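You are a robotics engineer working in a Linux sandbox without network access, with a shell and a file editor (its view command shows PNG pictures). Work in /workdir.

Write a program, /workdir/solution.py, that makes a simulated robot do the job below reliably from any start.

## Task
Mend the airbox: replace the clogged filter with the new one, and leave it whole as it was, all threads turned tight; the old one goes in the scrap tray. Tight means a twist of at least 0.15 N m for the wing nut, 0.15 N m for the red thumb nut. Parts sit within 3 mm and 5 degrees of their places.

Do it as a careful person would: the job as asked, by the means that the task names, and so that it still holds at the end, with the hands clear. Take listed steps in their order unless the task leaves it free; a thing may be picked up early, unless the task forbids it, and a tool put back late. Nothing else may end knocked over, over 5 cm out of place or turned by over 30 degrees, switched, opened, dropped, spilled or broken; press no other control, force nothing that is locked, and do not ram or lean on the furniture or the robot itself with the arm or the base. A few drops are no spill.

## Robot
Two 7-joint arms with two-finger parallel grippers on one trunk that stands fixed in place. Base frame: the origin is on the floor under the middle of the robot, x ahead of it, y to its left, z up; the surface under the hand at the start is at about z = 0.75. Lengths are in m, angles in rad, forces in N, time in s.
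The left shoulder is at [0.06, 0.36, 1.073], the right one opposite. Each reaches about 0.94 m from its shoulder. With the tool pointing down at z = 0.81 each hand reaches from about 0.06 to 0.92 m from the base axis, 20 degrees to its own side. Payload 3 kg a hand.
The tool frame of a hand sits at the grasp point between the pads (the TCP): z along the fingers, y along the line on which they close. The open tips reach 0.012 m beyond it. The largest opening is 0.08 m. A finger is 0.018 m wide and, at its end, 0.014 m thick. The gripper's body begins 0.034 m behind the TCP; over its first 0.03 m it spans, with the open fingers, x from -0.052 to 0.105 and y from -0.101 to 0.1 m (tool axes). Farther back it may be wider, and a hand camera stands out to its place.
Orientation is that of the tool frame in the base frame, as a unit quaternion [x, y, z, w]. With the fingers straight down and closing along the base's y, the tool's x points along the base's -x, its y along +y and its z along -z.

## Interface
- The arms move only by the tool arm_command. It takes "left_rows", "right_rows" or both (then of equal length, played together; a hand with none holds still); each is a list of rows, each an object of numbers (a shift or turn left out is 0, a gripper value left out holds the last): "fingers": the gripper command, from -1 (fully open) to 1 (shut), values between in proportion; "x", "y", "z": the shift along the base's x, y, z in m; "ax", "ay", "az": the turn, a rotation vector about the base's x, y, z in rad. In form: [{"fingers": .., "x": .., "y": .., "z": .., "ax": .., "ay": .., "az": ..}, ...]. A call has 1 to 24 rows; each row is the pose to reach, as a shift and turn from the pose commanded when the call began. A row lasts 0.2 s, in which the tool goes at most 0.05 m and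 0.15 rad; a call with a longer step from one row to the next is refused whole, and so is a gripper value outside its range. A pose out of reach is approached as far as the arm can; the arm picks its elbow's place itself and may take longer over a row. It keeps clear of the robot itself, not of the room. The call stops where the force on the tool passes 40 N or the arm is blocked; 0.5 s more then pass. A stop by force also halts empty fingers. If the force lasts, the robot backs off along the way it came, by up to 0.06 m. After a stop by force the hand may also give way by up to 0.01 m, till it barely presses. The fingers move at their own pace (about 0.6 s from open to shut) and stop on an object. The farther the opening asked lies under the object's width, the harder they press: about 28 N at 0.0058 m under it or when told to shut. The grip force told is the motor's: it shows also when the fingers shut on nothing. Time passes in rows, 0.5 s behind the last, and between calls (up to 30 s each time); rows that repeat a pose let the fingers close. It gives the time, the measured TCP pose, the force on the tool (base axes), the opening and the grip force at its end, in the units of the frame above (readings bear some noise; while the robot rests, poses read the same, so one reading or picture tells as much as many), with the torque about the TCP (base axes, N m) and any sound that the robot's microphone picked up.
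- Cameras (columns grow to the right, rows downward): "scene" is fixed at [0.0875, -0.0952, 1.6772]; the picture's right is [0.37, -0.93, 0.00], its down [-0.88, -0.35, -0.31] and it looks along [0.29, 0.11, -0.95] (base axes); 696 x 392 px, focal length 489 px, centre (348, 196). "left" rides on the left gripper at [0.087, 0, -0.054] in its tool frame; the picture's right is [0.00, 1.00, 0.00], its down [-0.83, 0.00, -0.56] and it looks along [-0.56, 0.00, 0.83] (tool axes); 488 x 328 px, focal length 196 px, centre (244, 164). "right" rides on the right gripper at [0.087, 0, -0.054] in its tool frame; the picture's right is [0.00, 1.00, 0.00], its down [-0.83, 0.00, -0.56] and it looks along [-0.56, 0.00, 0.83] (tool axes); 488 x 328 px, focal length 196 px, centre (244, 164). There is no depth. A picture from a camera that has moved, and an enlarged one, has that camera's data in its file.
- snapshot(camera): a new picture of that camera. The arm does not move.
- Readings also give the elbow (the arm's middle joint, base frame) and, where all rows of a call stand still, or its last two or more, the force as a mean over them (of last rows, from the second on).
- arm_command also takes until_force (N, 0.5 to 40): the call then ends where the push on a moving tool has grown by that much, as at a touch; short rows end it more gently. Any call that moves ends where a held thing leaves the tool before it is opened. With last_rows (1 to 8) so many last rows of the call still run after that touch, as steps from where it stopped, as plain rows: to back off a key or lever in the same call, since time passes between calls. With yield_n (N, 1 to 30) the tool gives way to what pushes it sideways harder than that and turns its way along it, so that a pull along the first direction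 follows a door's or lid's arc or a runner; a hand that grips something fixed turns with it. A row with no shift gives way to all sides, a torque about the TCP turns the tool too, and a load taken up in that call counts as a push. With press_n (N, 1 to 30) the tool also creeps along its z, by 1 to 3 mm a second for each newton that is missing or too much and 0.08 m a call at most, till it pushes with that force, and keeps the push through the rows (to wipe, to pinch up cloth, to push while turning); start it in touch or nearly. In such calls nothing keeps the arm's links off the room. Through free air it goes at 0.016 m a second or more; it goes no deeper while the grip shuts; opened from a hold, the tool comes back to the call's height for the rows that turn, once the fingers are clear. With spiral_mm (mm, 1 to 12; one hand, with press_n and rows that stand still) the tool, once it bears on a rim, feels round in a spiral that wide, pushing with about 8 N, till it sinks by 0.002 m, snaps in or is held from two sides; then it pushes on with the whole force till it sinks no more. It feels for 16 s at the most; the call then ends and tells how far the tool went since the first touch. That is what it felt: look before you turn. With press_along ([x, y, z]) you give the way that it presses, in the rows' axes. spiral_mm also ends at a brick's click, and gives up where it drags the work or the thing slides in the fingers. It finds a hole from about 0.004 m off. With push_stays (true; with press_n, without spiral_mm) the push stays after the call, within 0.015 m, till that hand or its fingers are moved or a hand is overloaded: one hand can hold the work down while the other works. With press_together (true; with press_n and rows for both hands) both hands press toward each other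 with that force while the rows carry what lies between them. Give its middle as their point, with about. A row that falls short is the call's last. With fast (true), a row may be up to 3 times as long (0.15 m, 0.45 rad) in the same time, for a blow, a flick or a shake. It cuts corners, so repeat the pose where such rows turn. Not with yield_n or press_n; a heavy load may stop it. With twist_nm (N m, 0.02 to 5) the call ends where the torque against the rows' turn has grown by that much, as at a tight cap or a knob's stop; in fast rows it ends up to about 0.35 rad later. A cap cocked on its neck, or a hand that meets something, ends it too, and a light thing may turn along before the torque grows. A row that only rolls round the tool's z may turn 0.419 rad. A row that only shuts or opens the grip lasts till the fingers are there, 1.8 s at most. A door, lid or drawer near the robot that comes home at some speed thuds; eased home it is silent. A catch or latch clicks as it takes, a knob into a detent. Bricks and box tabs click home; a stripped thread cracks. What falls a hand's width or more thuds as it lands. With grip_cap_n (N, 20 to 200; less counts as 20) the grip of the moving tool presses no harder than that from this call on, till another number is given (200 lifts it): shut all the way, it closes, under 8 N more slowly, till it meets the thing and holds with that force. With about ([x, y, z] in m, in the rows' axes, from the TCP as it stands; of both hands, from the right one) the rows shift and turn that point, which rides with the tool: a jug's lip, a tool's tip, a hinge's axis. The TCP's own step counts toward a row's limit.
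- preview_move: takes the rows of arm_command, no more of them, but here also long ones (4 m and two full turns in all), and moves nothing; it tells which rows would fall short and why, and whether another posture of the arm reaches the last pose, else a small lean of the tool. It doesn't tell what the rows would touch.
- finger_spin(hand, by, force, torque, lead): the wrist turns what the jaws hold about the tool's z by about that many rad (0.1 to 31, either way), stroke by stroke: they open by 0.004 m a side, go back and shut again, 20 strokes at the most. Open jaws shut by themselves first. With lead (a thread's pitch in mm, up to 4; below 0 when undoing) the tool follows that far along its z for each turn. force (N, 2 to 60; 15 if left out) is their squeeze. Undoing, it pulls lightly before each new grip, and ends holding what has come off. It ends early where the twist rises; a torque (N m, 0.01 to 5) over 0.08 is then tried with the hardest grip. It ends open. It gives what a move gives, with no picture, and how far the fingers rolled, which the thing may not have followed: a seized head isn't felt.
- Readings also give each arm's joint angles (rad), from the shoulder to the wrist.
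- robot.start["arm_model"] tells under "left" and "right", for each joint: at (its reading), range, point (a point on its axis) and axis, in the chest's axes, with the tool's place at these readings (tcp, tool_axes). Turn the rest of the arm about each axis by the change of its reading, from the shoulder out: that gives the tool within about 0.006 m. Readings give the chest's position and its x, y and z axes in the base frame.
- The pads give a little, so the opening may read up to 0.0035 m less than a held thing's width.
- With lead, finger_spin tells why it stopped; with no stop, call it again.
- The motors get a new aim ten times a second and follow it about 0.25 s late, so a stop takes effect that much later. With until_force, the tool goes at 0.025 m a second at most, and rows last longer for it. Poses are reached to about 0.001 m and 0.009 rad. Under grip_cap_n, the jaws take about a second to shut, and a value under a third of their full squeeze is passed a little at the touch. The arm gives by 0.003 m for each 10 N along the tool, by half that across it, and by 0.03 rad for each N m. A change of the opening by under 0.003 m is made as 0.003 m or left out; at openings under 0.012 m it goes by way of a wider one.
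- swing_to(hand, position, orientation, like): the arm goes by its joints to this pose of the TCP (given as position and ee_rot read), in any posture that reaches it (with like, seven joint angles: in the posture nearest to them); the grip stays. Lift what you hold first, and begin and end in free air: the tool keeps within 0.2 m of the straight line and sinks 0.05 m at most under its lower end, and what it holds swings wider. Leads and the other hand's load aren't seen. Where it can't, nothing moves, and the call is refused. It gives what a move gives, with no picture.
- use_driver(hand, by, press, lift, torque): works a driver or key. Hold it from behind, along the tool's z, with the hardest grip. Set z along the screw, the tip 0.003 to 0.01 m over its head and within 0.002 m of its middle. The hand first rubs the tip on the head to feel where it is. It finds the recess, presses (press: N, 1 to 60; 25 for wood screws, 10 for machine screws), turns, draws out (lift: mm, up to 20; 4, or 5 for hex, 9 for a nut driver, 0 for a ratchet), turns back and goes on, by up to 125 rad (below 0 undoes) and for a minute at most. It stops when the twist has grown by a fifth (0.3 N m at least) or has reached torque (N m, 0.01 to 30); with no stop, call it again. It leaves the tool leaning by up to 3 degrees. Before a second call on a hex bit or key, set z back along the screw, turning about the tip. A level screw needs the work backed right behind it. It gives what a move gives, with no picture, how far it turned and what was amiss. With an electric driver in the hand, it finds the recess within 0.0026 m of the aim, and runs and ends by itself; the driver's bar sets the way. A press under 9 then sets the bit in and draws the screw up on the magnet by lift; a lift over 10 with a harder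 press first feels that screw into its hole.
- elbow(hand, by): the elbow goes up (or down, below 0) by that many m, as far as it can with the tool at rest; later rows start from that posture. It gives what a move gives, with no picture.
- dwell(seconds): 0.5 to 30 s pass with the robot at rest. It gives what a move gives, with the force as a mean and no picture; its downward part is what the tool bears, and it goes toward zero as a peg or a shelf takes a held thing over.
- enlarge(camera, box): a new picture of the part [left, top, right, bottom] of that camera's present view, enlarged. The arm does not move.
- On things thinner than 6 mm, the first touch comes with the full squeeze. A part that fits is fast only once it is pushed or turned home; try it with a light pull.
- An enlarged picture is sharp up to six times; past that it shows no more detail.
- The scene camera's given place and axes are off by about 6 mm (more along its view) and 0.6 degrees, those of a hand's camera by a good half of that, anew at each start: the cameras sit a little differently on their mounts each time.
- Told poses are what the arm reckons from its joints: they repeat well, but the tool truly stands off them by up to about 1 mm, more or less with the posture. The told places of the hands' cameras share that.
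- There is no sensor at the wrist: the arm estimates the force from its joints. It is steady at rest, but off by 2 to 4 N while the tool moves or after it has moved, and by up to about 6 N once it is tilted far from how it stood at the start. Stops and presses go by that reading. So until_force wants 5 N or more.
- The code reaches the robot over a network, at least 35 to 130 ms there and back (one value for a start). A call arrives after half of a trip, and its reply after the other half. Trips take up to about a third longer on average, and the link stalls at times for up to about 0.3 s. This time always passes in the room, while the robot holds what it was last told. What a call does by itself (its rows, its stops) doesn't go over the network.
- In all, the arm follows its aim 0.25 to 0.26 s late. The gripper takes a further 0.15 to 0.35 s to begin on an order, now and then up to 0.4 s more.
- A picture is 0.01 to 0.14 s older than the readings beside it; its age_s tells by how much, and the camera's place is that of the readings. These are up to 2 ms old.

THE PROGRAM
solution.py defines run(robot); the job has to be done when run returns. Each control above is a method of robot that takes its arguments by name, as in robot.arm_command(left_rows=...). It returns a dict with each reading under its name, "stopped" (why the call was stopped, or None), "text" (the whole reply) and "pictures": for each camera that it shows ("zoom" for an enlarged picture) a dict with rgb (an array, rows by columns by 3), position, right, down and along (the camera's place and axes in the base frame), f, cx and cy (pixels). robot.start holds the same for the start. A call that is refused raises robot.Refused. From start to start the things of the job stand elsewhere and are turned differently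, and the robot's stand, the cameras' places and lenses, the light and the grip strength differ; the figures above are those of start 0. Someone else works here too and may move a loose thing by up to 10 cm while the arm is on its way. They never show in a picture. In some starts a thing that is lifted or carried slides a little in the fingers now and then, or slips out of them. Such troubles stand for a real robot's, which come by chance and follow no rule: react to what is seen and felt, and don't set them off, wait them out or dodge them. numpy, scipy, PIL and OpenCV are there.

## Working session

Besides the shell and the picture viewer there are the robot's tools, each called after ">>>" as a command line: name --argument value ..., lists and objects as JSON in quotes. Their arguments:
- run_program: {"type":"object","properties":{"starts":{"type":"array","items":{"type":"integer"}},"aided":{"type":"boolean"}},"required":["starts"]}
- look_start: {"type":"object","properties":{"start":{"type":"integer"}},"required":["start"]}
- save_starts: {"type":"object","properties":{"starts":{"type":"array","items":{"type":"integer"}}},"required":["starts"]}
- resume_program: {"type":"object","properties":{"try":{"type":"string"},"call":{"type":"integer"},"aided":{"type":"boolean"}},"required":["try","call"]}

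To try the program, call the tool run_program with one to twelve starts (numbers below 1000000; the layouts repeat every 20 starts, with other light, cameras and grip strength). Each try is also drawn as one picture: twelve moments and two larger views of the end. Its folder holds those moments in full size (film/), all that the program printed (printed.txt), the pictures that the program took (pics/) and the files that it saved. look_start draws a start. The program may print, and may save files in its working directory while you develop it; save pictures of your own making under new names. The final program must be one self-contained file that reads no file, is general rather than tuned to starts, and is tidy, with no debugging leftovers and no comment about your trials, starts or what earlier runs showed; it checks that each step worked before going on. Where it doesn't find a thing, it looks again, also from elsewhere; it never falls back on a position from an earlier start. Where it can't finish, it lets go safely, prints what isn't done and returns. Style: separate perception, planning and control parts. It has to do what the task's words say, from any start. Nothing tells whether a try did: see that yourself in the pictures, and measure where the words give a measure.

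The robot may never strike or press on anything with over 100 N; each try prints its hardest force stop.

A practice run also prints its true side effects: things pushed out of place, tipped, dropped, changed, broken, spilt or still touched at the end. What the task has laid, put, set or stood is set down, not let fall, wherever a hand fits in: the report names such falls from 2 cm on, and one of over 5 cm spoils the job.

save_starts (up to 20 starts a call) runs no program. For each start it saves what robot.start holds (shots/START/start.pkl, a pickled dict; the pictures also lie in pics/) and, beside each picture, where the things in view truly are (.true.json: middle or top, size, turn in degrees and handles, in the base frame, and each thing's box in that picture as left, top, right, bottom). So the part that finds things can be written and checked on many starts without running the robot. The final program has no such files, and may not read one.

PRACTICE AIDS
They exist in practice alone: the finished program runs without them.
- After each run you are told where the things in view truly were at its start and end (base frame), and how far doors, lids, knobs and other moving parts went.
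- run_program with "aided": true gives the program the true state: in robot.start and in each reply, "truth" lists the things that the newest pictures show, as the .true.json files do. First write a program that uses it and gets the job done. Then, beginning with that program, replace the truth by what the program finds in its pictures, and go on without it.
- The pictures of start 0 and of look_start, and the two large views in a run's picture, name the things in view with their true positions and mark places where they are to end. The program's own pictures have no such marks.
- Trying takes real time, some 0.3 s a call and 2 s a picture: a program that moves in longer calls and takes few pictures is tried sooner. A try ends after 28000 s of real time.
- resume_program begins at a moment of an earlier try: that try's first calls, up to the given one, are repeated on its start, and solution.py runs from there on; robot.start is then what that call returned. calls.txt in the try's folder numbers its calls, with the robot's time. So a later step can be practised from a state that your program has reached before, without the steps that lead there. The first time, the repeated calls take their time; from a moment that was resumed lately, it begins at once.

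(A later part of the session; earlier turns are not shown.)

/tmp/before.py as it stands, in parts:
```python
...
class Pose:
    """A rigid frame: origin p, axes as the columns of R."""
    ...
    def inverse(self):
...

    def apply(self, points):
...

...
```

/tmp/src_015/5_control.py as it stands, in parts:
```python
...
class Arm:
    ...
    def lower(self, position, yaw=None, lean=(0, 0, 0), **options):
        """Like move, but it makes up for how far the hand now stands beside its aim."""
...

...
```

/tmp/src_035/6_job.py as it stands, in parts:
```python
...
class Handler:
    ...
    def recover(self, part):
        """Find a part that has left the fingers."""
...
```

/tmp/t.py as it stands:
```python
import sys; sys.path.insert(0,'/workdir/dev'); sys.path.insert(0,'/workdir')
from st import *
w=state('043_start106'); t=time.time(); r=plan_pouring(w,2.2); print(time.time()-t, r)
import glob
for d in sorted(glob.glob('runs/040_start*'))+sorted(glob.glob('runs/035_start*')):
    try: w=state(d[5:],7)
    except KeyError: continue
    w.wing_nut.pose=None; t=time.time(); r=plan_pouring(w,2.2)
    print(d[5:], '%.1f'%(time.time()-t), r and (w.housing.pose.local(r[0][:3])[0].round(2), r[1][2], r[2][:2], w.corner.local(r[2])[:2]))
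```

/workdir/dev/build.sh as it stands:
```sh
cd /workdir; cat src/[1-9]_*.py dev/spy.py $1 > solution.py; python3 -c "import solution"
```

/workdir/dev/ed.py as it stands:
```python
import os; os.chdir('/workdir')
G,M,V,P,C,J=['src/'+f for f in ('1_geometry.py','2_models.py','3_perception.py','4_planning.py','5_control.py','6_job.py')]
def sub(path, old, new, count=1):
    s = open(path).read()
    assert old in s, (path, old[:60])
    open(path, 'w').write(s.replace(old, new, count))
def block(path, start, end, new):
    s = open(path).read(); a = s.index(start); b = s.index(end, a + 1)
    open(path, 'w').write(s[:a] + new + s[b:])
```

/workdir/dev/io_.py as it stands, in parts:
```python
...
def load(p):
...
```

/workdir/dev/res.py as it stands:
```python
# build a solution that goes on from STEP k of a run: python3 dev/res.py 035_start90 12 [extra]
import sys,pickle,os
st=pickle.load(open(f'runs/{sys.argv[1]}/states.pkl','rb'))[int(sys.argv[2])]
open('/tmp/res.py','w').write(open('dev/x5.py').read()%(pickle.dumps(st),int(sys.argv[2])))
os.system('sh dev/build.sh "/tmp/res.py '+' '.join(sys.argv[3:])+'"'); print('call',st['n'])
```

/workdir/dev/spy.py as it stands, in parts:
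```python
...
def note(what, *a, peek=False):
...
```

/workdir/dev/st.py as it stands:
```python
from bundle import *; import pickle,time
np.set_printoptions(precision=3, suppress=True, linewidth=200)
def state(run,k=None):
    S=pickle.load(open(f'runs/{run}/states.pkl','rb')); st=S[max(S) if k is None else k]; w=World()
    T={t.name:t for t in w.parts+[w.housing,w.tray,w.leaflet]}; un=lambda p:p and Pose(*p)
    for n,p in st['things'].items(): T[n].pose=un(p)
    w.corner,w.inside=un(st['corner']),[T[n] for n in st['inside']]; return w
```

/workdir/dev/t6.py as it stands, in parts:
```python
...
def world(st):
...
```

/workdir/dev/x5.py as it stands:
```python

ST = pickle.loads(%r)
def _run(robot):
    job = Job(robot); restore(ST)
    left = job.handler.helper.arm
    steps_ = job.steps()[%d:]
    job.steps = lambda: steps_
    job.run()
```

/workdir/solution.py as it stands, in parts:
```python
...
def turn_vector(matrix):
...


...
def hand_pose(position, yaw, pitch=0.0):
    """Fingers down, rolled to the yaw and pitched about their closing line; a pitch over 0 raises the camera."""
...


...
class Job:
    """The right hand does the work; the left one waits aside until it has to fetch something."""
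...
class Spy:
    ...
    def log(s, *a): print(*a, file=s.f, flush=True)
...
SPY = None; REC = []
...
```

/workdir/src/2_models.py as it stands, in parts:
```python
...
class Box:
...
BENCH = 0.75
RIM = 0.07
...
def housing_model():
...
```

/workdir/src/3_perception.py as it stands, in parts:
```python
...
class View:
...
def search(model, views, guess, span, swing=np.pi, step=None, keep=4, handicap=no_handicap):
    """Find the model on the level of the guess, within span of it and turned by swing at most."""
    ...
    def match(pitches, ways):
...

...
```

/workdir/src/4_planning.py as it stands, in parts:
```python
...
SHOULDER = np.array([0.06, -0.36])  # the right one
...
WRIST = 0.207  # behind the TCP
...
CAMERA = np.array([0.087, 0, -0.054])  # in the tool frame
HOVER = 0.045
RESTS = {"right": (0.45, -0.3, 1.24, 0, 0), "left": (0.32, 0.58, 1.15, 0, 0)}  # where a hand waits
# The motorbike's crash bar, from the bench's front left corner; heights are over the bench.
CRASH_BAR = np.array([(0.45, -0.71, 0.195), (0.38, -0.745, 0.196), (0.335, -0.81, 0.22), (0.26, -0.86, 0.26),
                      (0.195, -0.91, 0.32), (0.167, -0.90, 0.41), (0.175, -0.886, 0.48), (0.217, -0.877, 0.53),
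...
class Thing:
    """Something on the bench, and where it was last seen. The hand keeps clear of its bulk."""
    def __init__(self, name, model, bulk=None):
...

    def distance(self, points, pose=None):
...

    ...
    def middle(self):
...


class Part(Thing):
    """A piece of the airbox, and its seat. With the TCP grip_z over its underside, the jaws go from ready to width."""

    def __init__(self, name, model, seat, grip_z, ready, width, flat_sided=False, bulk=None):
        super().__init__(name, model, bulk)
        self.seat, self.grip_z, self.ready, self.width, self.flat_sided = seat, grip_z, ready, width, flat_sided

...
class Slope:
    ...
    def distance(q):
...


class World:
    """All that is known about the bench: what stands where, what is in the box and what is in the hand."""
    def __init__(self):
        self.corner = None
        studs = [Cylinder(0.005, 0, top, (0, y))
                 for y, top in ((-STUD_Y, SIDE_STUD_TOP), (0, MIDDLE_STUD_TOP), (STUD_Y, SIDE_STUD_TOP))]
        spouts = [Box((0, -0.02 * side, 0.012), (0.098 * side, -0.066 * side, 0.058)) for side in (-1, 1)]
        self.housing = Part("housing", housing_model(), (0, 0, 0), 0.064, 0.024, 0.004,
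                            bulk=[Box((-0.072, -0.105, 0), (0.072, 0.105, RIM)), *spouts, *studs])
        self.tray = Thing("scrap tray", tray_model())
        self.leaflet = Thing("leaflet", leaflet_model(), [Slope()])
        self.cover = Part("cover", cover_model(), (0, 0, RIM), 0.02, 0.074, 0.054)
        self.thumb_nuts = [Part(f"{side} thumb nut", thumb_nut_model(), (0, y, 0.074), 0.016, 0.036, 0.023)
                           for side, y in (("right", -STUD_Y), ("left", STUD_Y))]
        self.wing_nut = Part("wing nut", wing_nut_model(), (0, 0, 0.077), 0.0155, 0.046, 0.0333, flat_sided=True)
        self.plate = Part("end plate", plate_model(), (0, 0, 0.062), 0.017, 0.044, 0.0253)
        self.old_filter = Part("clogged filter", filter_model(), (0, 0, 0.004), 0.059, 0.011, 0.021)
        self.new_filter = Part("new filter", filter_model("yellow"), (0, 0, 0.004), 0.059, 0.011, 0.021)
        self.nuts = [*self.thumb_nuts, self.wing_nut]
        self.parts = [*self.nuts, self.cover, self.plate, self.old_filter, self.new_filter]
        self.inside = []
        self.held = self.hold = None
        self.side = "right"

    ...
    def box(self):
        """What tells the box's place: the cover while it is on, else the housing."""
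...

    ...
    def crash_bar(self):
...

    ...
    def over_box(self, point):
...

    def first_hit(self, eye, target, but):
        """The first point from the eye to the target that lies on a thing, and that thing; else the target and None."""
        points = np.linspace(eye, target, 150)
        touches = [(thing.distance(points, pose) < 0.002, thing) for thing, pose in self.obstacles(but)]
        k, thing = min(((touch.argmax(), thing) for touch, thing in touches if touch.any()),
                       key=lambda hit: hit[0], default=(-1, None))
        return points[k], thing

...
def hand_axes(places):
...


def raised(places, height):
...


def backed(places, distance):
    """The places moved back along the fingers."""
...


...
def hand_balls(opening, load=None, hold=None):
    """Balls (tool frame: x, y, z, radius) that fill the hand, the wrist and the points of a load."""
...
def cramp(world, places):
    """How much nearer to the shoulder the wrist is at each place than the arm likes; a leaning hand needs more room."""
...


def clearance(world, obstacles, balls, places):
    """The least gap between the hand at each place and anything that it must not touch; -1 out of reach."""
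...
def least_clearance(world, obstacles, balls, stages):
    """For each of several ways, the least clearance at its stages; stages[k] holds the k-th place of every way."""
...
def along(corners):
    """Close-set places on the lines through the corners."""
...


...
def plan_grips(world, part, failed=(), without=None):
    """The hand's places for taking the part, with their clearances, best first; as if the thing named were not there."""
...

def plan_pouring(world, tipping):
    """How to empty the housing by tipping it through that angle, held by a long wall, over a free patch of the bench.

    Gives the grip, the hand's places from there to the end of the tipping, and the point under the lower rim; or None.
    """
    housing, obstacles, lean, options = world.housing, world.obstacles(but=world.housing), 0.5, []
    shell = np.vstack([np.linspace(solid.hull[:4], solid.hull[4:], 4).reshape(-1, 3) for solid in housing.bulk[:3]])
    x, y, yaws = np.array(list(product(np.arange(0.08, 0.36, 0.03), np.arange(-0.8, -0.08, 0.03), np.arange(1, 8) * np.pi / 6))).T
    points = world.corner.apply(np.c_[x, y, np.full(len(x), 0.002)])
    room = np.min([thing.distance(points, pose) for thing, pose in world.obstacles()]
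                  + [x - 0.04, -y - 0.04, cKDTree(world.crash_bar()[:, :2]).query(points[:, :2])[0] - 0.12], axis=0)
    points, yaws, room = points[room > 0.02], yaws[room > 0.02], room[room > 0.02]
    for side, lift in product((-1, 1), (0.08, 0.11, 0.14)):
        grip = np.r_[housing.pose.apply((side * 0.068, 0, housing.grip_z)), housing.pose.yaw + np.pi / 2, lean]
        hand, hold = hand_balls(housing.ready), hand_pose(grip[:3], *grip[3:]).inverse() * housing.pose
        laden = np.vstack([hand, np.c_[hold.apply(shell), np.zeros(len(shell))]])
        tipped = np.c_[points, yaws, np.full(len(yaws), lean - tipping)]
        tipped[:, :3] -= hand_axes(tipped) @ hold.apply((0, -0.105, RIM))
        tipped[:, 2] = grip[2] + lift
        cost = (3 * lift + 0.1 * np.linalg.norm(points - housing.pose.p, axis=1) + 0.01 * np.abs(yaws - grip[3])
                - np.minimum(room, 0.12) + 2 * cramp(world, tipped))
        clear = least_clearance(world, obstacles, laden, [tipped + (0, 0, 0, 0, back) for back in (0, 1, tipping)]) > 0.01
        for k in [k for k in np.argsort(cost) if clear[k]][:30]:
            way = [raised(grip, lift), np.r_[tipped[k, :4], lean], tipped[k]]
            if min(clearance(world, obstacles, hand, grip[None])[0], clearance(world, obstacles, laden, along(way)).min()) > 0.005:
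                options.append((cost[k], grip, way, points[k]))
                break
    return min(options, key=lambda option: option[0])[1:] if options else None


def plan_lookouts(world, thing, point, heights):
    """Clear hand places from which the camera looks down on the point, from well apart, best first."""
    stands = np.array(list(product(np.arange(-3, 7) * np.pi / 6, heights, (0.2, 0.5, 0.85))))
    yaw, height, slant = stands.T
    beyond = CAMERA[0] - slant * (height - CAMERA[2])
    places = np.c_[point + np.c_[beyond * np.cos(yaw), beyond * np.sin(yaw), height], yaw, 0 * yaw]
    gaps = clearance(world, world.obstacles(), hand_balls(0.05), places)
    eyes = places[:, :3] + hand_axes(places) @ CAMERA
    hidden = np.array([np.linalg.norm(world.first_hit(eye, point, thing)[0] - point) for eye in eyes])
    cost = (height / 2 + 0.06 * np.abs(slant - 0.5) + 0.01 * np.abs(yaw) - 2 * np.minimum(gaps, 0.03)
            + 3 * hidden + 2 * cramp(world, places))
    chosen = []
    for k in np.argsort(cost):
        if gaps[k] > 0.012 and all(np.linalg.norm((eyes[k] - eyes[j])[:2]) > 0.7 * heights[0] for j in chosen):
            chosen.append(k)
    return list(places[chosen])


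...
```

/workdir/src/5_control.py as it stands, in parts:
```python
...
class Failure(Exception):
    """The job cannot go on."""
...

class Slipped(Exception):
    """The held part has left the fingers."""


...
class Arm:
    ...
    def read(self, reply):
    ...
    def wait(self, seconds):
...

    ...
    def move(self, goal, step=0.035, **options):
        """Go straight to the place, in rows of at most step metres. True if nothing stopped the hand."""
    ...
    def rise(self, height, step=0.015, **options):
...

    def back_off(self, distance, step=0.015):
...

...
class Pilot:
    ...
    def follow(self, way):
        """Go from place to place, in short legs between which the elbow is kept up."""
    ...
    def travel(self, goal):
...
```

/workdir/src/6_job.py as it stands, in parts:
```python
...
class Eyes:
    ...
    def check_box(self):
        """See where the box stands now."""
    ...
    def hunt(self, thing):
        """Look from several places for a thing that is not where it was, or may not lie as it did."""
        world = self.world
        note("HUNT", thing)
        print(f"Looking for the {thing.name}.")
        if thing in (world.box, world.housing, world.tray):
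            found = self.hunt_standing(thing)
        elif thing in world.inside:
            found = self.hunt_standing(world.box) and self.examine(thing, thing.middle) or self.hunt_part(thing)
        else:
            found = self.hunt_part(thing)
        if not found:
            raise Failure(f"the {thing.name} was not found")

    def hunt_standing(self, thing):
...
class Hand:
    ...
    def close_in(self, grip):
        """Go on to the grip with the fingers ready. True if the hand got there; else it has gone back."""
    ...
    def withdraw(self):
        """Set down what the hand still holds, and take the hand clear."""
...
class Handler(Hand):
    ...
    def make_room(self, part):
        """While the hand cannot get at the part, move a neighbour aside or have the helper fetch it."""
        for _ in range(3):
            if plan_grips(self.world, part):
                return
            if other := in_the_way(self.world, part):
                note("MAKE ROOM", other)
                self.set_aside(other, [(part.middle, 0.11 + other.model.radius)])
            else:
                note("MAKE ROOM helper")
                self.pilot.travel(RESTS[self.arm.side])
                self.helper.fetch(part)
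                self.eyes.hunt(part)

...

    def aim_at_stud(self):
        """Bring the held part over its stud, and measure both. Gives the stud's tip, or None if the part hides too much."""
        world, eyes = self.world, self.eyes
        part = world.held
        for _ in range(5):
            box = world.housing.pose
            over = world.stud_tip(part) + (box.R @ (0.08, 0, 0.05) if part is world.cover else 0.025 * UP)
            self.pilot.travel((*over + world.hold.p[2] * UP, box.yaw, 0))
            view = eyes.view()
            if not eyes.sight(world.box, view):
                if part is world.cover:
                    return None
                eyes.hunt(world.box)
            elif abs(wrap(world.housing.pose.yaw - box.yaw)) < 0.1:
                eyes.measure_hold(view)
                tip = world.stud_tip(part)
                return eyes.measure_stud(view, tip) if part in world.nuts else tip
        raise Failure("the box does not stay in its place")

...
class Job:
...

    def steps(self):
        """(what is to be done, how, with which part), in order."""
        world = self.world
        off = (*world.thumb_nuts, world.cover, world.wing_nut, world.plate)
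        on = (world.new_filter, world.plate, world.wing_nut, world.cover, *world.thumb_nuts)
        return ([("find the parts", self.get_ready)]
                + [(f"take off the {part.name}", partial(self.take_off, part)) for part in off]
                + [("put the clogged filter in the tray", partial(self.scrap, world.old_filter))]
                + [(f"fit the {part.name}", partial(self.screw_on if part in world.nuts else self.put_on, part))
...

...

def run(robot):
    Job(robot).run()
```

```bash
cd /workdir; for f in $(grep -l '^SLIPPED' runs/0[1-4]*_start*/log.txt); do grep -q INJECT $f && continue; python3 - $f <<'E'
import sys,re
L=open(sys.argv[1]).read().splitlines()
for i,l in enumerate(L):
    if l.startswith('SLIPPED'):
        j=max(k for k in range(i) if L[k].startswith('grip '))if any(L[k].startswith('grip ') for k in range(i)) else None
        if j is None: continue
        cs=[re.match(r'\s+c\d+ t(\d+).*?p\[(.*?)\].* w([\d.]+) g([\d.]+)',x) for x in L[j:i]]; cs=[c for c in cs if c]
        g=[c for c in cs if float(c[4])>10]
        if not g: continue
        p0=eval(g[0][2]); p1=eval(cs[-1][2])
        print(sys.argv[1][5:-8], l.split('[')[0][8:], 'dt',int(cs[-1][1])-int(g[0][1]), 'dxy %.2f dz %.2f z0 %.2f'%(((p1[0]-p0[0])**2+(p1[1]-p0[1])**2)**.5,p1[2]-p0[2],p0[2]))
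E
done
```

```text
028_start52 c163 cover  dt 6 dxy 0.16 dz 0.04 z0 0.84
028_start56 c169 left thumb nut  dt 6 dxy 0.16 dz 0.02 z0 0.85
030_start81 c81 right thumb nut  dt 13 dxy 0.33 dz -0.05 z0 0.85
030_start82 c787 left thumb nut  dt 8 dxy 0.08 dz 0.18 z0 0.85
030_start82 c825 left thumb nut  dt 27 dxy 0.12 dz 0.19 z0 0.84
040_start101 c169 cover  dt 8 dxy 0.25 dz 0.04 z0 0.84
040_start111 c251 end plate  dt 6 dxy 0.10 dz 0.05 z0 0.83
```

```bash
cd /workdir; grep -rn "preview_move" dev/*.py runs/0[0-2]*/solution.py 2>/dev/null | cut -c1-170 | awk -F: '!s[$3]++' | head -5; cat > dev/x7.py <<'E'

# ---- dev: pouring experiment
def _steps(self):
    w, h, arm = self.world, self.handler, self.handler.arm
    def preview(places):
        rows = []
        for place in places:
            pose = hand_pose(place[:3], *place[3:])
            rows.append(dict(zip(("x", "y", "z", "ax", "ay", "az"), np.r_[pose.p - arm.aim.p, turn_vector(pose.R @ arm.aim.R.T)].tolist())))
        return SPY.r.preview_move(right_rows=rows)
    def pour():
        housing = w.housing
        k = 0
        for x, y in ((0.35, 0.08), (0.45, -0.1), (0.4, -0.3), (0.5, -0.5), (0.35, -0.6), (0.6, -0.3)):
            bearing = np.arctan2(y + 0.36, x - 0.06)
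            for sign in (1, -1):
                out = ''
                for yaw in np.arange(-3, 9) * np.pi / 6:
                    a = arm.place; b = np.array([x, y, 0.94, bearing + yaw, 0.5 * sign]); c = np.r_[b[:4], -1.95 * sign]
                    r = preview([*np.linspace(a, b, 5)[1:], *np.linspace(b, c, 9)[1:]])
                    if k < 3 or k % 17 == 0: SPY.log({a: b for a, b in r.items() if a != 'pictures'})
                    k += 1
                    out += ' ' + ('ok ' if 'short' not in r['text'] or 'no row' in r['text'].lower() else 'X  ')
                    SPY.log('P', x, y, sign, round(np.degrees(yaw)), r['text'][:230].replace('\n', ' '))
    return [None] * 12 + [("pour", pour)]
Job.steps = _steps
E
python3 dev/res.py 043_start106 12 dev/x7.py
```

```text
runs/018_start17/solution.py:1651:        return self.robot.r.preview_move(right_rows=rows)
runs/019_start17/solution.py:1646:    print(r.preview_move(right_rows=[{'z': -0.02}, {'z': -0.05}, {'z': -0.1}])['text'])
call 68
```

>>> resume_program --try "043_start106" --call 323 --aided true

```text
start 106: the program ran to its end; ended at 596 s after 147 calls; force stops 0; side effects: none; picture: runs/046_start106/film.png
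truly, at the start (base frame, m): air filter housing middle [0.358, -0.081, 0.795], turned -100.0 degrees; new filter middle [0.355, -0.277, 0.779], turned -106.0 degrees; housing cover middle [0.344, -0.078, 0.836], turned -100.0 degrees; red thumb nut middle [0.359, 0.0, 0.833], turned -100.0 degrees; red thumb nut middle [0.33, -0.157, 0.833], turned -100.0 degrees; scrap tray top [0.391, 0.166, 0.754], turned -86.0 degrees; airbox leaflet middle [0.608, -0.136, 0.883], turned -93.0 degrees; scrap tray middle [0.391, 0.166, 0.765], turned -86.0 degrees
truly, at the end (base frame, m): air filter housing middle [0.361, -0.077, 0.795], turned -100.0 degrees; new filter middle [0.355, -0.277, 0.779], turned -106.0 degrees; filter end plate middle [0.536, 0.204, 0.757], turned -90.0 degrees; housing cover middle [0.4, -0.44, 0.766], turned -135.0 degrees; wing nut middle [0.324, -0.001, 0.762], turned -99.0 degrees; red thumb nut middle [0.28, 0.16, 0.759], turned 137.0 degrees; red thumb nut middle [0.505, 0.116, 0.759], turned 111.0 degrees; clogged filter middle [0.393, 0.167, 0.783], turned -90.0 degrees; scrap tray top [0.391, 0.166, 0.754], turned -86.0 degrees
The airbox is mended.
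cpu 0
```

```bash
cd /workdir; grep '^{' runs/046_start106/log.txt | cut -c1-600 | head -5; python3 - <<'E'
import re,collections
T=collections.defaultdict(list)
for l in open('/workdir/runs/046_start106/log.txt'):
    if l.startswith('P '):
        p=l.split(' ',5); m=re.search(r'rows? (\d+)',p[5])
        T[tuple(p[1:4])].append((p[4], m[1] if m and 'short' in p[5] else 'ok'))
print(' '*22,' '.join('%4s'%a for a,_ in list(T.values())[0]))
for k,v in T.items(): print('%22s'%' '.join(k),' '.join('%4s'%b for _,b in v))
E
```

```text
{'stopped': None, 'text': "right hand would fall short: row 10, 11, 12 (row 10: the arm would meet the robot's body; short by 0.0 m and 0.087 rad; another posture of the arm reaches the last pose)", 'right hand would fall short': "row 10, 11, 12 (row 10: the arm would meet the robot's body; short by 0.0 m and 0.087 rad; another posture of the arm reaches the last pose)", 'truth': [{'name': 'air filter housing', 'centre': [0.361, -0.077, 0.795], 'size': [0.21, 0.168, 0.09], 'yaw': -100.0, 'tilt': 0, 'foot_top_z': [0.75, 0.84]}, {'name': 'new filter', 'centre': [0.355, -0.277, 0.779], 'size': [0
{'stopped': None, 'text': "right hand would fall short: row 10, 11, 12 (row 10: the arm would meet the robot's body; short by 0.0 m and 0.14 rad; another posture of the arm reaches the last pose)", 'right hand would fall short': "row 10, 11, 12 (row 10: the arm would meet the robot's body; short by 0.0 m and 0.14 rad; another posture of the arm reaches the last pose)", 'truth': [{'name': 'air filter housing', 'centre': [0.361, -0.077, 0.795], 'size': [0.21, 0.168, 0.09], 'yaw': -100.0, 'tilt': 0, 'foot_top_z': [0.75, 0.84]}, {'name': 'new filter', 'centre': [0.355, -0.277, 0.779], 'size': [0.0
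{'stopped': None, 'text': 'right hand would fall short: row 11, 12 (row 11: joint 5, 7 at its end (1 is at the shoulder); short by 0.002 m and 0.244 rad; another posture of the arm reaches the last pose)', 'right hand would fall short': 'row 11, 12 (row 11: joint 5, 7 at its end (1 is at the shoulder); short by 0.002 m and 0.244 rad; another posture of the arm reaches the last pose)', 'truth': [{'name': 'air filter housing', 'centre': [0.361, -0.077, 0.795], 'size': [0.21, 0.168, 0.09], 'yaw': -100.0, 'tilt': 0, 'foot_top_z': [0.75, 0.84]}, {'name': 'new filter', 'centre': [0.355, -0.277, 0.77
{'stopped': None, 'text': 'every row is in reach', 'every row is in reach': '', 'truth': [{'name': 'air filter housing', 'centre': [0.361, -0.077, 0.795], 'size': [0.21, 0.168, 0.09], 'yaw': -100.0, 'tilt': 0, 'foot_top_z': [0.75, 0.84]}, {'name': 'new filter', 'centre': [0.355, -0.277, 0.779], 'size': [0.084, 0.082, 0.058], 'yaw': -106.0, 'tilt': 0, 'foot_top_z': [0.75, 0.808]}, {'name': 'filter end plate', 'centre': [0.536, 0.204, 0.757], 'size': [0.08, 0.08, 0.015], 'yaw': -90.0, 'tilt': 0, 'foot_top_z': [0.75, 0.765]}, {'name': 'housing cover', 'centre': [0.4, -0.44, 0.766], 'size': [0.21,
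{'stopped': None, 'text': 'right hand would fall short: row 3, 4 (row 3: joint 7 at its end (1 is at the shoulder); short by 0.004 m and 0.768 rad; another posture of the arm reaches the last pose)', 'right hand would fall short': 'row 3, 4 (row 3: joint 7 at its end (1 is at the shoulder); short by 0.004 m and 0.768 rad; another posture of the arm reaches the last pose)', 'truth': [{'name': 'air filter housing', 'centre': [0.361, -0.077, 0.795], 'size': [0.21, 0.168, 0.09], 'yaw': -100.0, 'tilt': 0, 'foot_top_z': [0.75, 0.84]}, {'name': 'new filter', 'centre': [0.355, -0.277, 0.779], 'size': 
                        -90  -60  -30    0   30   60   90  120  150  180  210  240
           0.35 0.08 1   10   10   11   10   ok   ok   ok    4    4    3    3    3
          0.35 0.08 -1   ok   ok   ok   11   ok   ok   ok    4    4    3    3    3
           0.45 -0.1 1   ok   11   11   10   ok   ok   ok   ok    4    5    3    3
          0.45 -0.1 -1   ok   ok   ok   ok   ok   ok   ok   ok    4    4    3    3
            0.4 -0.3 1   ok   ok   11    9   10   ok   ok   ok   ok    5   ok    3
           0.4 -0.3 -1   ok   ok   ok   ok   ok   ok   ok   ok   10    5   10    3
            0.5 -0.5 1   ok   12   11   10   ok   ok   ok   ok   ok   ok   ok   ok
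           0.5 -0.5 -1   ok   ok   ok   ok   ok   ok   ok   ok   ok   10   ok   ok
           0.35 -0.6 1   ok   12    9   10   ok   ok   ok   ok   ok   ok    4    3
          0.35 -0.6 -1   ok   ok   10    3    2    2    2   ok    9    8    8   ok
            0.6 -0.3 1   ok   12   12   10   ok   ok   ok   ok   ok    5   ok    3
           0.6 -0.3 -1   ok   ok   ok   11   ok   ok   ok   ok   ok    4   ok    3
```

```bash
cd /workdir; cat runs/042_start8046/printed.txt; python3 - <<'E'
import sys; sys.path.insert(0,'dev')
from ed import *
sub(P,'''        self.housing = Part("housing", housing_model(), (0, 0, 0), 0.064, 0.024, 0.004,
                            bulk=[Box((-0.072, -0.105, 0), (0.072, 0.105, RIM)), *spouts, *studs])''',
'''        self.housing = Thing("housing", housing_model(), [Box((-0.072, -0.105, 0), (0.072, 0.105, RIM)), *spouts, *studs])''')
sub(P,'''flat_sided=False, bulk=None):
        super().__init__(name, model, bulk)''','''flat_sided=False):
        super().__init__(name, model)''')
block(P,'def plan_pouring','def plan_lookouts','''def plan_pouring(world):
    """How to empty the housing: held by a long wall, it is tipped over a free patch of the bench.

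    The hand ends pointing across the arm, the only way in which it can lean that far.
    Gives the grip, the hand's places from there to the end of the tipping, and the point under the lower rim; or None.
    """
    housing, obstacles, options = world.housing, world.obstacles(but=world.housing), []
    shell = np.vstack([np.linspace(solid.hull[:4], solid.hull[4:], 4).reshape(-1, 3) for solid in housing.bulk[:3]])
    x, y, across = np.array(list(product(np.arange(0.08, 0.36, 0.03), np.arange(-0.8, -0.08, 0.03), (1.15, 1.45, 1.75)))).T
    points = world.corner.apply(np.c_[x, y, np.full(len(x), 0.002)])
    yaws = np.arctan2(*(points[:, :2] - SHOULDER).T[::-1]) + across
    room = np.min([thing.distance(points, pose) for thing, pose in world.obstacles()]
                  + [x - 0.06, -y - 0.06, cKDTree(world.crash_bar()[:, :2]).query(points[:, :2])[0] - 0.12], axis=0)
    points, yaws, room = points[room > 0.02], yaws[room > 0.02], room[room > 0.02]
    for side, lift in product((-1, 1), (0.1, 0.125, 0.15, 0.175)):
        grip = np.r_[housing.pose.apply((side * 0.068, 0, RIM - 0.006)), housing.pose.yaw + np.pi / 2, POURING[0]]
        hand, hold = hand_balls(ROUND_WALL), hand_pose(grip[:3], *grip[3:]).inverse() * housing.pose
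        laden = np.vstack([hand, np.c_[hold.apply(shell), np.zeros(len(shell))]])
        tipped = np.c_[points, yaws, np.full(len(yaws), POURING[1])]
        tipped[:, :3] -= hand_axes(tipped) @ hold.apply((0, -0.105, RIM))
        tipped[:, 2] = grip[2] + lift
        cost = lift + 0.1 * np.linalg.norm(points - housing.pose.p, axis=1) - np.minimum(room, 0.12) + 2 * cramp(world, tipped)
        clear = least_clearance(world, obstacles, laden, [tipped + (0, 0, 0, 0, back) for back in (0, 1, 2)]) > 0.01
        for k in [k for k in np.argsort(cost) if clear[k]][:30]:
            way = [raised(grip, lift), np.r_[tipped[k, :4], POURING[0]], tipped[k]]
            if min(clearance(world, obstacles, hand, grip[None])[0], clearance(world, obstacles, laden, along(way)).min()) > 0.005:
                options.append((cost[k], grip, way, points[k]))
                break
    return min(options, key=lambda option: option[0])[1:] if options else None


''')
sub(P,'''HOVER = 0.045
''','''HOVER = 0.045
POURING = (0.5, -1.95)  # the pitches at which the hand takes the housing and empties it
ROUND_WALL = 0.024  # the opening with which the fingers go over a wall
''')
E
sed -i 's/plan_pouring(w,2.2)/plan_pouring(w)/g' /tmp/t.py; sh dev/build.sh; cat dev/bundle.py; python3 /tmp/t.py | sed 's/np.float64//; s/array//g'
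```

```text
The wing nut has slipped out of the fingers.
Looking for the wing nut.
Stopped: the wing nut was not found.
Not done: take off the wing nut; take off the end plate; put the clogged filter in the tray; fit the new filter; fit the end plate; fit the wing nut; fit the cover; fit the right thumb nut; fit the left thumb nut.
import sys,glob; sys.path.insert(0,'/workdir/dev')
from io_ import *; from percept import *; from viz import *
MOUNT=Pose((0.0866,0,-0.0536),np.array([[0,1,0],[-0.8259,0,-0.5638],[-0.5638,0,0.8259]]).T)
def mk(p,err=None,w=0.08):
    v=View(load(p),err); v.tool=v.told*MOUNT.inverse(); v.blockers=[(fingers_model(w),v.tool)]; v.riders=list(v.blockers); return v
def bundle(views,scene,P,free,rounds=((0.002,0.0015,0.001),(0.0007,0.0005,0.0004,0.0003),(0.0003,0.0002,0.0002))):
    """scene(P,i,view)->[(model,pose)]; P has ex,ey,ez,rx,ry,rz,fs"""
    f0=[v.f for v in views]
    def setcam(P):
        e=Pose((P['ex'],P['ey'],P['ez']),turn((P['rx'],P['ry'],P['rz'])))
        for v,f in zip(views,f0): v.pose=v.told*e; v.f=f*(1+P.get('fs',0))
    def alle(m,p,v): return joined([m.edges]+[f for s in m.solids for f in s.flanks(p.local(v.pose.p))])
    for rs in rounds:
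        setcam(P); masks=[]
        for i,v in enumerate(views):
            items=scene(P,i,v); mm=[]
            for m,p in items:
                pts,_=alle(m,p,v); w=p.apply(pts); k=v.shows(w)&~m.hides(p,w,v.pose.p,-0.0003)
                for o,q in items+v.blockers:
                    if o is not m: k&=~o.hides(q,w,v.pose.p,0.0004 if (o,q) in v.blockers else -0.0002)
                mm.append(k)
            masks.append(mm)
        def place(x):
            Q=dict(P); 
            for n,d in zip(free,x): Q[n]+=d
            setcam(Q); out=[]
            for i,v in enumerate(views):
                for (m,p),k in zip(scene(Q,i,v),masks[i]):
                    pts,t=alle(m,p,v)
                    if len(k)==len(pts) and k.sum()>3: out.append((v,p.apply(pts[k]),t[k]@p.R.T))
            return out
        x=solve_edges(place,len(free),rs)
        for n,d in zip(free,x): P[n]+=d
    setcam(P); return P
def show(P,free): print(' '.join(f'{n}={P[n]*1000:.2f}' for n in free))
def drawall(v,items,S=1):
    keep=v.blockers; v.blockers=keep+items; im=draw(v,items,S); v.blockers=keep; return im
CAM=['ex','ey','ez','rx','ry','rz']
0.22590041160583496 (([ 0.28 , -0.063,  0.814,  1.406,  0.5  ]), [([ 0.28 , -0.063,  0.989,  1.406,  0.5  ]), ([ 0.3  , -0.037,  0.989,  2.189,  0.5  ]), ([ 0.3  , -0.037,  0.989,  2.189, -1.95 ])], ([0.311, 0.066, 0.752]))
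040_start100 0.4 None
040_start101 0.3 ((-0.07), ([ 0.432, -0.035,  0.989,  2.308, -1.95 ]), ([0.43 , 0.068]), ([ 0.2 , -0.23]))
040_start102 0.5 ((-0.07), ([ 0.532,  0.044,  0.989,  1.927, -1.95 ]), ([0.569, 0.14 ]), ([ 0.29, -0.11]))
040_start103 0.4 ((-0.07), ([ 0.436,  0.066,  0.989,  2.073, -1.95 ]), ([0.458, 0.167]), ([ 0.23, -0.23]))
040_start104 0.3 ((-0.07), ([ 0.597,  0.053,  0.964,  1.869, -1.95 ]), ([0.64 , 0.147]), ([ 0.26, -0.2 ]))
040_start105 0.3 ((-0.07), ([ 0.529, -0.063,  0.989,  1.791, -1.95 ]), ([0.579, 0.027]), ([ 0.2 , -0.32]))
040_start106 0.2 ((-0.07), ([ 0.3  , -0.037,  0.989,  2.189, -1.95 ]), ([0.311, 0.066]), ([ 0.08, -0.23]))
040_start107 0.3 ((-0.07), ([ 0.508,  0.067,  0.989,  1.981, -1.95 ]), ([0.539, 0.165]), ([ 0.26, -0.23]))
040_start108 0.3 ((-0.07), ([ 0.551,  0.044,  0.964,  1.905, -1.95 ]), ([0.59 , 0.139]), ([ 0.26, -0.11]))
040_start109 0.3 ((-0.07), ([ 0.333,  0.049,  0.989,  2.219, -1.95 ]), ([0.34 , 0.151]), ([ 0.11, -0.2 ]))
040_start110 0.2 None
040_start111 0.3 ((-0.07), ([ 0.396,  0.098,  0.939,  2.162, -1.95 ]), ([0.41, 0.2 ]), ([ 0.08, -0.2 ]))
035_start88 0.3 ((-0.07), ([ 0.551,  0.041,  0.964,  1.903, -1.95 ]), ([0.59 , 0.136]), ([ 0.26, -0.11]))
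035_start89 0.3 ((-0.07), ([ 0.333,  0.049,  0.989,  2.219, -1.95 ]), ([0.34 , 0.151]), ([ 0.11, -0.2 ]))
035_start90 0.2 None
035_start91 0.3 ((-0.07), ([ 0.396,  0.096,  0.939,  2.161, -1.95 ]), ([0.41 , 0.198]), ([ 0.08, -0.2 ]))
035_start92 0.3 ((-0.07), ([ 0.571, -0.037,  0.989,  2.127, -1.95 ]), ([0.589, 0.065]), ([ 0.26, -0.23]))
035_start93 0.4 ((0.07), ([ 0.613, -0.062,  0.989,  1.802, -1.95 ]), ([ 0.529, -0.002]), ([ 0.2, -0.2]))
035_start94 0.3 ((-0.07), ([ 0.443, -0.048,  0.914,  1.92 , -1.95 ]), ([0.48 , 0.048]), ([ 0.2, -0.2]))
035_start95 0.3 ((-0.07), ([ 0.559, -0.041,  0.914,  1.79 , -1.95 ]), ([0.609, 0.049]), ([ 0.23, -0.2 ]))
035_start96 0.4 ((-0.07), ([ 0.446, -0.002,  0.964,  1.979, -1.95 ]), ([0.478, 0.096]), ([ 0.2, -0.2]))
035_start97 0.4 None
035_start98 0.2 ((-0.07), ([ 0.431,  0.094,  0.989,  2.108, -1.95 ]), ([0.45 , 0.195]), ([ 0.17, -0.2 ]))
035_start99 0.4 ((0.07), ([ 0.499, -0.078,  0.939,  1.91 , -1.95 ]), ([ 0.409, -0.028]), ([ 0.08, -0.23]))
```

```bash
cd /workdir; python3 - <<'E'
import sys; sys.path.insert(0,'dev')
from ed import *
sub(P,'''        hand, hold = hand_balls(ROUND_WALL), hand_pose(grip[:3], *grip[3:]).inverse() * housing.pose
        laden = np.vstack([hand, np.c_[hold.apply(shell), np.zeros(len(shell))]])
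''','''        hold = hand_pose(grip[:3], *grip[3:]).inverse() * housing.pose
        laden = np.vstack([hand, np.c_[hold.apply(shell), np.zeros(len(shell))]])
''')
sub(P,'''    housing, obstacles, options = world.housing, world.obstacles(but=world.housing), []
''','''    housing, obstacles, options = world.housing, world.obstacles(but=world.housing), []
    hand = np.array([ball for ball in hand_balls(ROUND_WALL) if ball[2] > -WRIST - 0.06])  # the forearm bends off there
''')
E
cat > dev/st.py <<'E'
import sys,pickle,time,glob
exec(''.join(open(f).read() for f in sorted(glob.glob('/workdir/src/[1-9]_*.py'))))
np.set_printoptions(precision=3, suppress=True, linewidth=200)
def state(run,k=None):
    S=pickle.load(open(f'runs/{run}/states.pkl','rb')); st=S[max(S) if k is None else k]; w=World()
    T={t.name:t for t in w.parts+[w.housing,w.tray,w.leaflet]}; un=lambda p:p and Pose(*p)
    for n,p in st['things'].items(): T[n].pose=un(p)
    w.corner,w.inside=un(st['corner']),[T[n] for n in st['inside']]; return w
E
python3 /tmp/t.py | sed 's/np.float64//; s/array//g'
```

```text
0.22226357460021973 (([ 0.28 , -0.063,  0.814,  1.406,  0.5  ]), [([ 0.28 , -0.063,  0.939,  1.406,  0.5  ]), ([0.306, 0.023, 0.939, 2.244, 0.5  ]), ([ 0.306,  0.023,  0.939,  2.244, -1.95 ])], ([0.311, 0.126, 0.752]))
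040_start100 0.3 ((-0.07), ([ 0.43 , -0.004,  0.989,  2.   , -1.95 ]), ([0.46 , 0.095]), ([ 0.23, -0.2 ]))
040_start101 0.3 ((-0.07), ([ 0.503, -0.124,  0.989,  2.416, -1.95 ]), ([ 0.49 , -0.022]), ([ 0.26, -0.32]))
040_start102 0.4 ((0.07), ([ 0.647, -0.106,  0.989,  1.712, -1.95 ]), ([ 0.569, -0.04 ]), ([ 0.29, -0.29]))
040_start103 0.3 ((-0.07), ([ 0.436,  0.066,  0.989,  2.073, -1.95 ]), ([0.458, 0.167]), ([ 0.23, -0.23]))
040_start104 0.3 ((-0.07), ([ 0.572,  0.081,  0.914,  1.924, -1.95 ]), ([0.61 , 0.177]), ([ 0.23, -0.17]))
040_start105 0.4 ((-0.07), ([ 0.529, -0.063,  0.989,  1.791, -1.95 ]), ([0.579, 0.027]), ([ 0.2 , -0.32]))
040_start106 0.2 ((-0.07), ([ 0.375, -0.034,  0.989,  2.046, -1.95 ]), ([0.401, 0.066]), ([ 0.17, -0.23]))
040_start107 0.3 ((-0.07), ([ 0.505,  0.002,  0.989,  2.252, -1.95 ]), ([0.509, 0.105]), ([ 0.23, -0.29]))
040_start108 0.3 ((-0.07), ([ 0.551,  0.044,  0.914,  1.905, -1.95 ]), ([0.59 , 0.139]), ([ 0.26, -0.11]))
040_start109 0.3 ((0.07), ([ 0.412,  0.136,  0.989,  2.265, -1.95 ]), ([0.31 , 0.151]), ([ 0.08, -0.2 ]))
040_start110 0.2 ((-0.07), ([ 0.316,  0.188,  0.964,  2.354, -1.95 ]), ([0.31 , 0.291]), ([ 0.08, -0.11]))
040_start111 0.2 ((-0.07), ([ 0.532,  0.131,  0.964,  2.018, -1.95 ]), ([0.56, 0.23]), ([ 0.23, -0.17]))
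035_start88 0.3 ((0.07), ([ 0.589, -0.005,  0.964,  1.896, -1.95 ]), ([0.5  , 0.046]), ([ 0.17, -0.2 ]))
035_start89 0.3 ((0.07), ([ 0.412,  0.136,  0.989,  2.265, -1.95 ]), ([0.31 , 0.151]), ([ 0.08, -0.2 ]))
035_start90 0.2 ((-0.07), ([ 0.343,  0.189,  0.989,  2.314, -1.95 ]), ([0.341, 0.292]), ([ 0.11, -0.11]))
035_start91 0.2 ((-0.07), ([ 0.531,  0.129,  0.964,  2.016, -1.95 ]), ([0.56 , 0.228]), ([ 0.23, -0.17]))
035_start92 0.3 ((-0.07), ([ 0.568, -0.066,  0.964,  2.091, -1.95 ]), ([0.589, 0.035]), ([ 0.26, -0.26]))
035_start93 0.3 ((0.07), ([ 0.664, -0.133,  0.964,  1.663, -1.95 ]), ([ 0.589, -0.062]), ([ 0.26, -0.26]))
035_start94 0.3 ((-0.07), ([ 0.514, -0.142,  0.964,  2.034, -1.95 ]), ([ 0.54 , -0.042]), ([ 0.26, -0.29]))
035_start95 0.3 ((-0.07), ([ 0.605, -0.138,  0.964,  1.953, -1.95 ]), ([ 0.639, -0.041]), ([ 0.26, -0.29]))
035_start96 0.3 ((0.07), ([ 0.458,  0.101,  0.964,  2.171, -1.95 ]), ([0.358, 0.126]), ([ 0.08, -0.17]))
035_start97 0.3 ((-0.07), ([ 0.391,  0.133,  0.989,  2.201, -1.95 ]), ([0.401, 0.235]), ([ 0.17, -0.11]))
035_start98 0.2 ((-0.07), ([ 0.431,  0.094,  0.914,  2.108, -1.95 ]), ([0.45 , 0.195]), ([ 0.17, -0.2 ]))
035_start99 0.3 ((-0.07), ([ 0.446, -0.004,  0.989,  2.663, -1.95 ]), ([0.409, 0.092]), ([ 0.08, -0.11]))
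```

```bash
cd /workdir; python3 - <<'E'
import sys; sys.path.insert(0,'dev')
from ed import *
sub(C,'''class Slipped(Exception):''','''class Lost(Failure):
    """A thing is nowhere to be seen, or lies down in the housing, which is deeper than the fingers are long."""

    def __init__(self, thing, how):
        super().__init__(f"the {thing.name} {how}")
        self.thing = thing


class Slipped(Exception):''')
sub(P,'''    def first_hit(self''','''    def sunk(self, part):
        """Does the part lie loose in the depth of the housing?"""
        return part not in self.inside and self.over_box(part.middle) and part.middle[2] < BENCH + RIM - 0.03

    def first_hit(self''')
sub(J,'''            raise Failure(f"the {thing.name} was not found")
''','''            raise Lost(thing, "was not found")
''')
sub(J,'''            if plan_grips(self.world, part):
                return
            if other''','''            if plan_grips(self.world, part):
                return
            if self.world.over_box(part.middle):
                raise Lost(part, "lies in the box, where the fingers do not get at it")
            if other''')
sub(J,'''    def aim_at_stud(self):''','''    def empty_housing(self):
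        """Tip out what lies on the housing's floor, and stand the housing back. Gives the point poured on."""
        arm, pilot = self.arm, self.pilot
        self.eyes.check_box()
        if not (plan := plan_pouring(self.world)):
            raise Failure("there is no room to empty the housing")
        grip, way, point = plan
        note("pour", grip, [place.round(3).tolist() for place in way], point)
        arm.grip(ROUND_WALL)
        pilot.travel(backed(grip, HOVER))
        if self.close_in(grip):
            arm.grip(0.0)
            pilot.follow(way)
            arm.wait(1.5)
            note("poured", self.world.wing_nut, arm.place, arm.pose.R[:, 2], arm.joints, peek=True)
            if arm.opening < 0.002:
                raise Failure("the housing has slipped out of the fingers")
            if pilot.follow(way[-2::-1]) and arm.move(raised(grip, 0.025)):
                arm.rise(-0.028, 0.003, until_force=9)
            arm.grip(ROUND_WALL)
            arm.back_off(HOVER)
        self.eyes.check_box()
        return point

    def aim_at_stud(self):''')
block(J,'''    def steps(self):
        """(what is''','''def run(robot):''','''    def recover(self, nut):
        """Bring a nut out onto the bench that may have fallen into the housing, which holds nothing else."""
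        world, handler = self.world, self.handler
        for _ in range(3):
            nut.pose = world.housing.pose
            handler.eyes.hunt(nut)
            if not world.over_box(nut.middle):
                return
            nut.pose = Pose(handler.empty_housing())
            with suppress(Lost):
                handler.eyes.hunt(nut)
                if not world.over_box(nut.middle):
                    return
        raise Failure(f"the {nut.name} does not come out of the housing")

    def steps_off(self, parts):
        """Steps, as (what is to be done, how), that take the parts off the box."""
        return [(f"put the {part.name} in the tray", partial(self.scrap, part)) if part is self.world.old_filter else
                (f"take off the {part.name}", partial(self.take_off, part)) for part in parts]

    def steps_on(self):
        """The steps that make the box whole."""
        world = self.world
        return [(f"fit the {part.name}", partial(self.screw_on if part in world.nuts else self.put_on, part))
                for part in (world.new_filter, world.plate, world.wing_nut, world.cover, *world.thumb_nuts)]

    def steps(self):
        world = self.world
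        off = (*world.thumb_nuts, world.cover, world.wing_nut, world.plate, world.old_filter)
        return [("find the parts", self.get_ready), *self.steps_off(off), *self.steps_on()]

    def steps_after_losing(self, nut):
        """The steps that are left when the nut may lie in the open box: all else has to come out first."""
        world = self.world
        world.inside = [part for part in world.inside if part is not nut]
        off = [part for part in (world.plate, world.old_filter, world.new_filter) if part in world.inside]
        return [*self.steps_off(off), (f"recover the {nut.name}", partial(self.recover, nut)), *self.steps_on()]

    def run(self):
        to_do, losses = self.steps(), 0
        try:
            while to_do:
                note("STEP", 13 - len(to_do))
                try:
                    to_do[0][1]()
                    del to_do[0]
                except Lost as loss:
                    if loss.thing is not self.world.wing_nut or (losses := losses + 1) > 2:
                        raise
                    to_do = self.steps_after_losing(loss.thing)
        except Exception as trouble:
            note("TROUBLE", traceback.format_exc())
            print(f"Stopped: {trouble}.")
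        self.undone += [words for words, _ in to_do]
        print(f"Not done: {'; '.join(self.undone)}." if self.undone else "The airbox is mended.")
        with suppress(Failure, self.robot.Refused):
            self.handler.withdraw()


''')
E
cat > dev/x7.py <<'E'

# ---- dev: pouring experiment
def _steps(self):
    w = self.world
    return [None] * 12 + [("recover", partial(self.recover, w.wing_nut)), ("aside", partial(self.handler.set_aside, w.wing_nut))]
Job.steps = _steps
E
python3 dev/res.py 043_start106 12 dev/x7.py
```

```text
call 68
```

>>> resume_program --try "043_start106" --call 323 --aided true

```text
start 106: the program ran to its end; ended at 992 s after 252 calls; force stops 0; side effects: none; picture: runs/047_start106/film.png
truly, at the start (base frame, m): air filter housing middle [0.358, -0.081, 0.795], turned -100.0 degrees; new filter middle [0.355, -0.277, 0.779], turned -106.0 degrees; housing cover middle [0.344, -0.078, 0.836], turned -100.0 degrees; red thumb nut middle [0.359, 0.0, 0.833], turned -100.0 degrees; red thumb nut middle [0.33, -0.157, 0.833], turned -100.0 degrees; scrap tray top [0.391, 0.166, 0.754], turned -86.0 degrees; airbox leaflet middle [0.608, -0.136, 0.883], turned -93.0 degrees; scrap tray middle [0.391, 0.166, 0.765], turned -86.0 degrees
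truly, at the end (base frame, m): air filter housing middle [0.361, -0.077, 0.795], turned -100.0 degrees; new filter middle [0.355, -0.277, 0.779], turned -106.0 degrees; filter end plate middle [0.536, 0.204, 0.757], turned -90.0 degrees; housing cover middle [0.4, -0.44, 0.766], turned -135.0 degrees; wing nut middle [0.324, -0.001, 0.762], turned -99.0 degrees; red thumb nut middle [0.28, 0.16, 0.759], turned 137.0 degrees; red thumb nut middle [0.505, 0.116, 0.759], turned 111.0 degrees; clogged filter middle [0.393, 0.167, 0.783], turned -90.0 degrees; scrap tray top [0.391, 0.166, 0.754], turned -86.0 degrees
Looking for the wing nut.
Looking for the wing nut.
Looking for the wing nut.
Stopped: the wing nut was not found.
Not done: recover the wing nut; fit the new filter; fit the end plate; fit the wing nut; fit the cover; fit the right thumb nut; fit the left thumb nut.
cpu 146
```

```bash
cd /workdir; grep -v '^  c' runs/047_start106/log.txt | cut -c1-230 | head -30; ls runs/047_start106/pics | grep -v json | tr '\n' ' ' | cut -c1-900
```

```text
STEP c0 11
HUNT c0 wing nut
STALE c3 wing nut [ 0.35 -0.07] -> [0.324, -0.001, 0.762] -99.0 0
clues c4 wing nut [[0.297, -0.018, 0.829]] T([0.324, -0.001, 0.762], -99.0, 0) H([0.361, -0.077], -100.0)
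examined c11 wing nut at[0.2945, -0.0182, 0.8208] yaw48.6 err[-24.12 -11.22  59.01] tyaw-9.0 tilt0 1.5452 [0.2966, -0.0181, 0.8294] 0.2374
clues c15 wing nut [[0.33, -0.051, 0.83]] T([0.324, -0.001, 0.762], -99.0, 0) H([0.361, -0.077], -100.0)
examined c22 wing nut at[0.3335, -0.062, 0.8255] yaw59.8 err[  9.38 -60.95  71.5 ] tyaw-9.0 tilt0 0.0215 [0.3305, -0.0511, 0.8296] 0.1308
clues c28 wing nut [[0.364, -0.019, 0.83]] T([0.324, -0.001, 0.762], -99.0, 0) H([0.361, -0.077], -100.0)
examined c36 wing nut at[0.3626, -0.0111, 0.8208] yaw150.5 err[31.65 -6.1  59.1 ] tyaw-9.0 tilt0 1.5294 [0.3641, -0.0192, 0.8296] 0.0608
clues c40 wing nut [] TNone H([0.361, -0.077], -100.0)
clues c44 wing nut [[0.309, -0.067, 0.83]] T([0.324, -0.001, 0.762], -99.0, 0) H([0.361, -0.077], -100.0)
examined c51 wing nut at[0.3279, -0.0668, 0.8271] yaw-118.1 err[  3.41 -65.34  73.02] tyaw-9.0 tilt0 0.0895 [0.3089, -0.0666, 0.8295] 0.1327
clues c55 wing nut [] TNone H([0.361, -0.077], -100.0)
clues c58 wing nut [] TNone H([0.361, -0.077], -100.0)
clues c62 wing nut [] TNone H([0.361, -0.077], -100.0)
clues c65 wing nut [] TNone H([0.361, -0.077], -100.0)
clues c71 wing nut [] TNone H([0.361, -0.077], -100.0)
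clues c78 wing nut [] TNone H([0.361, -0.077], -100.0)
STEP c78 6
HUNT c78 wing nut
clues c84 wing nut [[0.297, -0.019, 0.83]] T([0.324, -0.001, 0.762], -99.0, 0) H([0.361, -0.077], -100.0)
examined c91 wing nut at[0.2948, -0.0197, 0.8244] yaw49.7 err[-24.44 -12.34  61.36] tyaw-9.0 tilt0 1.6967 [0.2974, -0.0188, 0.8295] 0.2753
clues c95 wing nut [[0.33, -0.053, 0.83]] T([0.324, -0.001, 0.762], -99.0, 0) H([0.361, -0.077], -100.0)
examined c103 wing nut at[0.3319, -0.0652, 0.8249] yaw45.2 err[  8.18 -63.56  70.92] tyaw-9.0 tilt0 0.0810 [0.3303, -0.0534, 0.8295] 0.1377
clues c110 wing nut [[0.364, -0.019, 0.829]] T([0.324, -0.001, 0.762], -99.0, 0) H([0.361, -0.077], -100.0)
examined c118 wing nut at[0.3447, 0.0063, 0.8181] yaw-60.6 err[24.67  0.33 56.07] tyaw-9.0 tilt0 1.5710 [0.3642, -0.0193, 0.8294] 0.0851
clues c122 wing nut [] TNone H([0.361, -0.077], -100.0)
clues c125 wing nut [[0.309, -0.066, 0.829]] T([0.324, -0.001, 0.762], -99.0, 0) H([0.361, -0.077], -100.0)
examined c132 wing nut at[0.3279, -0.0671, 0.8272] yaw-118.6 err[  3.61 -65.67  73.15] tyaw-9.0 tilt0 0.0693 [0.3094, -0.0656, 0.8294] 0.1263
clues c136 wing nut [] TNone H([0.361, -0.077], -100.0)
372_zoom.png 375_right.png 376_right.png 379_right.png 380_zoom.png 382_right.png 383_zoom.png 386_right.png 387_right.png 390_right.png 391_zoom.png 393_right.png 394_zoom.png 400_right.png 401_right.png 405_right.png 406_zoom.png 408_right.png 409_zoom.png 413_right.png 414_right.png 417_right.png 418_right.png 421_right.png 422_zoom.png 424_right.png 425_zoom.png 428_right.png 429_right.png 431_right.png 432_right.png 435_right.png 436_right.png 439_right.png 440_right.png 445_right.png 446_right.png 452_right.png 453_right.png 458_right.png 459_right.png 462_right.png 463_zoom.png 465_right.png 466_zoom.png 470_right.png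 471_right.png 475_right.png 476_zoom.png 478_right.png 479_zoom.png 485_right.png 486_right.png 491_right.png 492_zoom.png 494_right.png 495_zoom.png 498_right.png 499_right.png 501_right.png 502_right.png 505_right.png 506_zoom.png 508_right.png 509_zoom.png 513_rig
```

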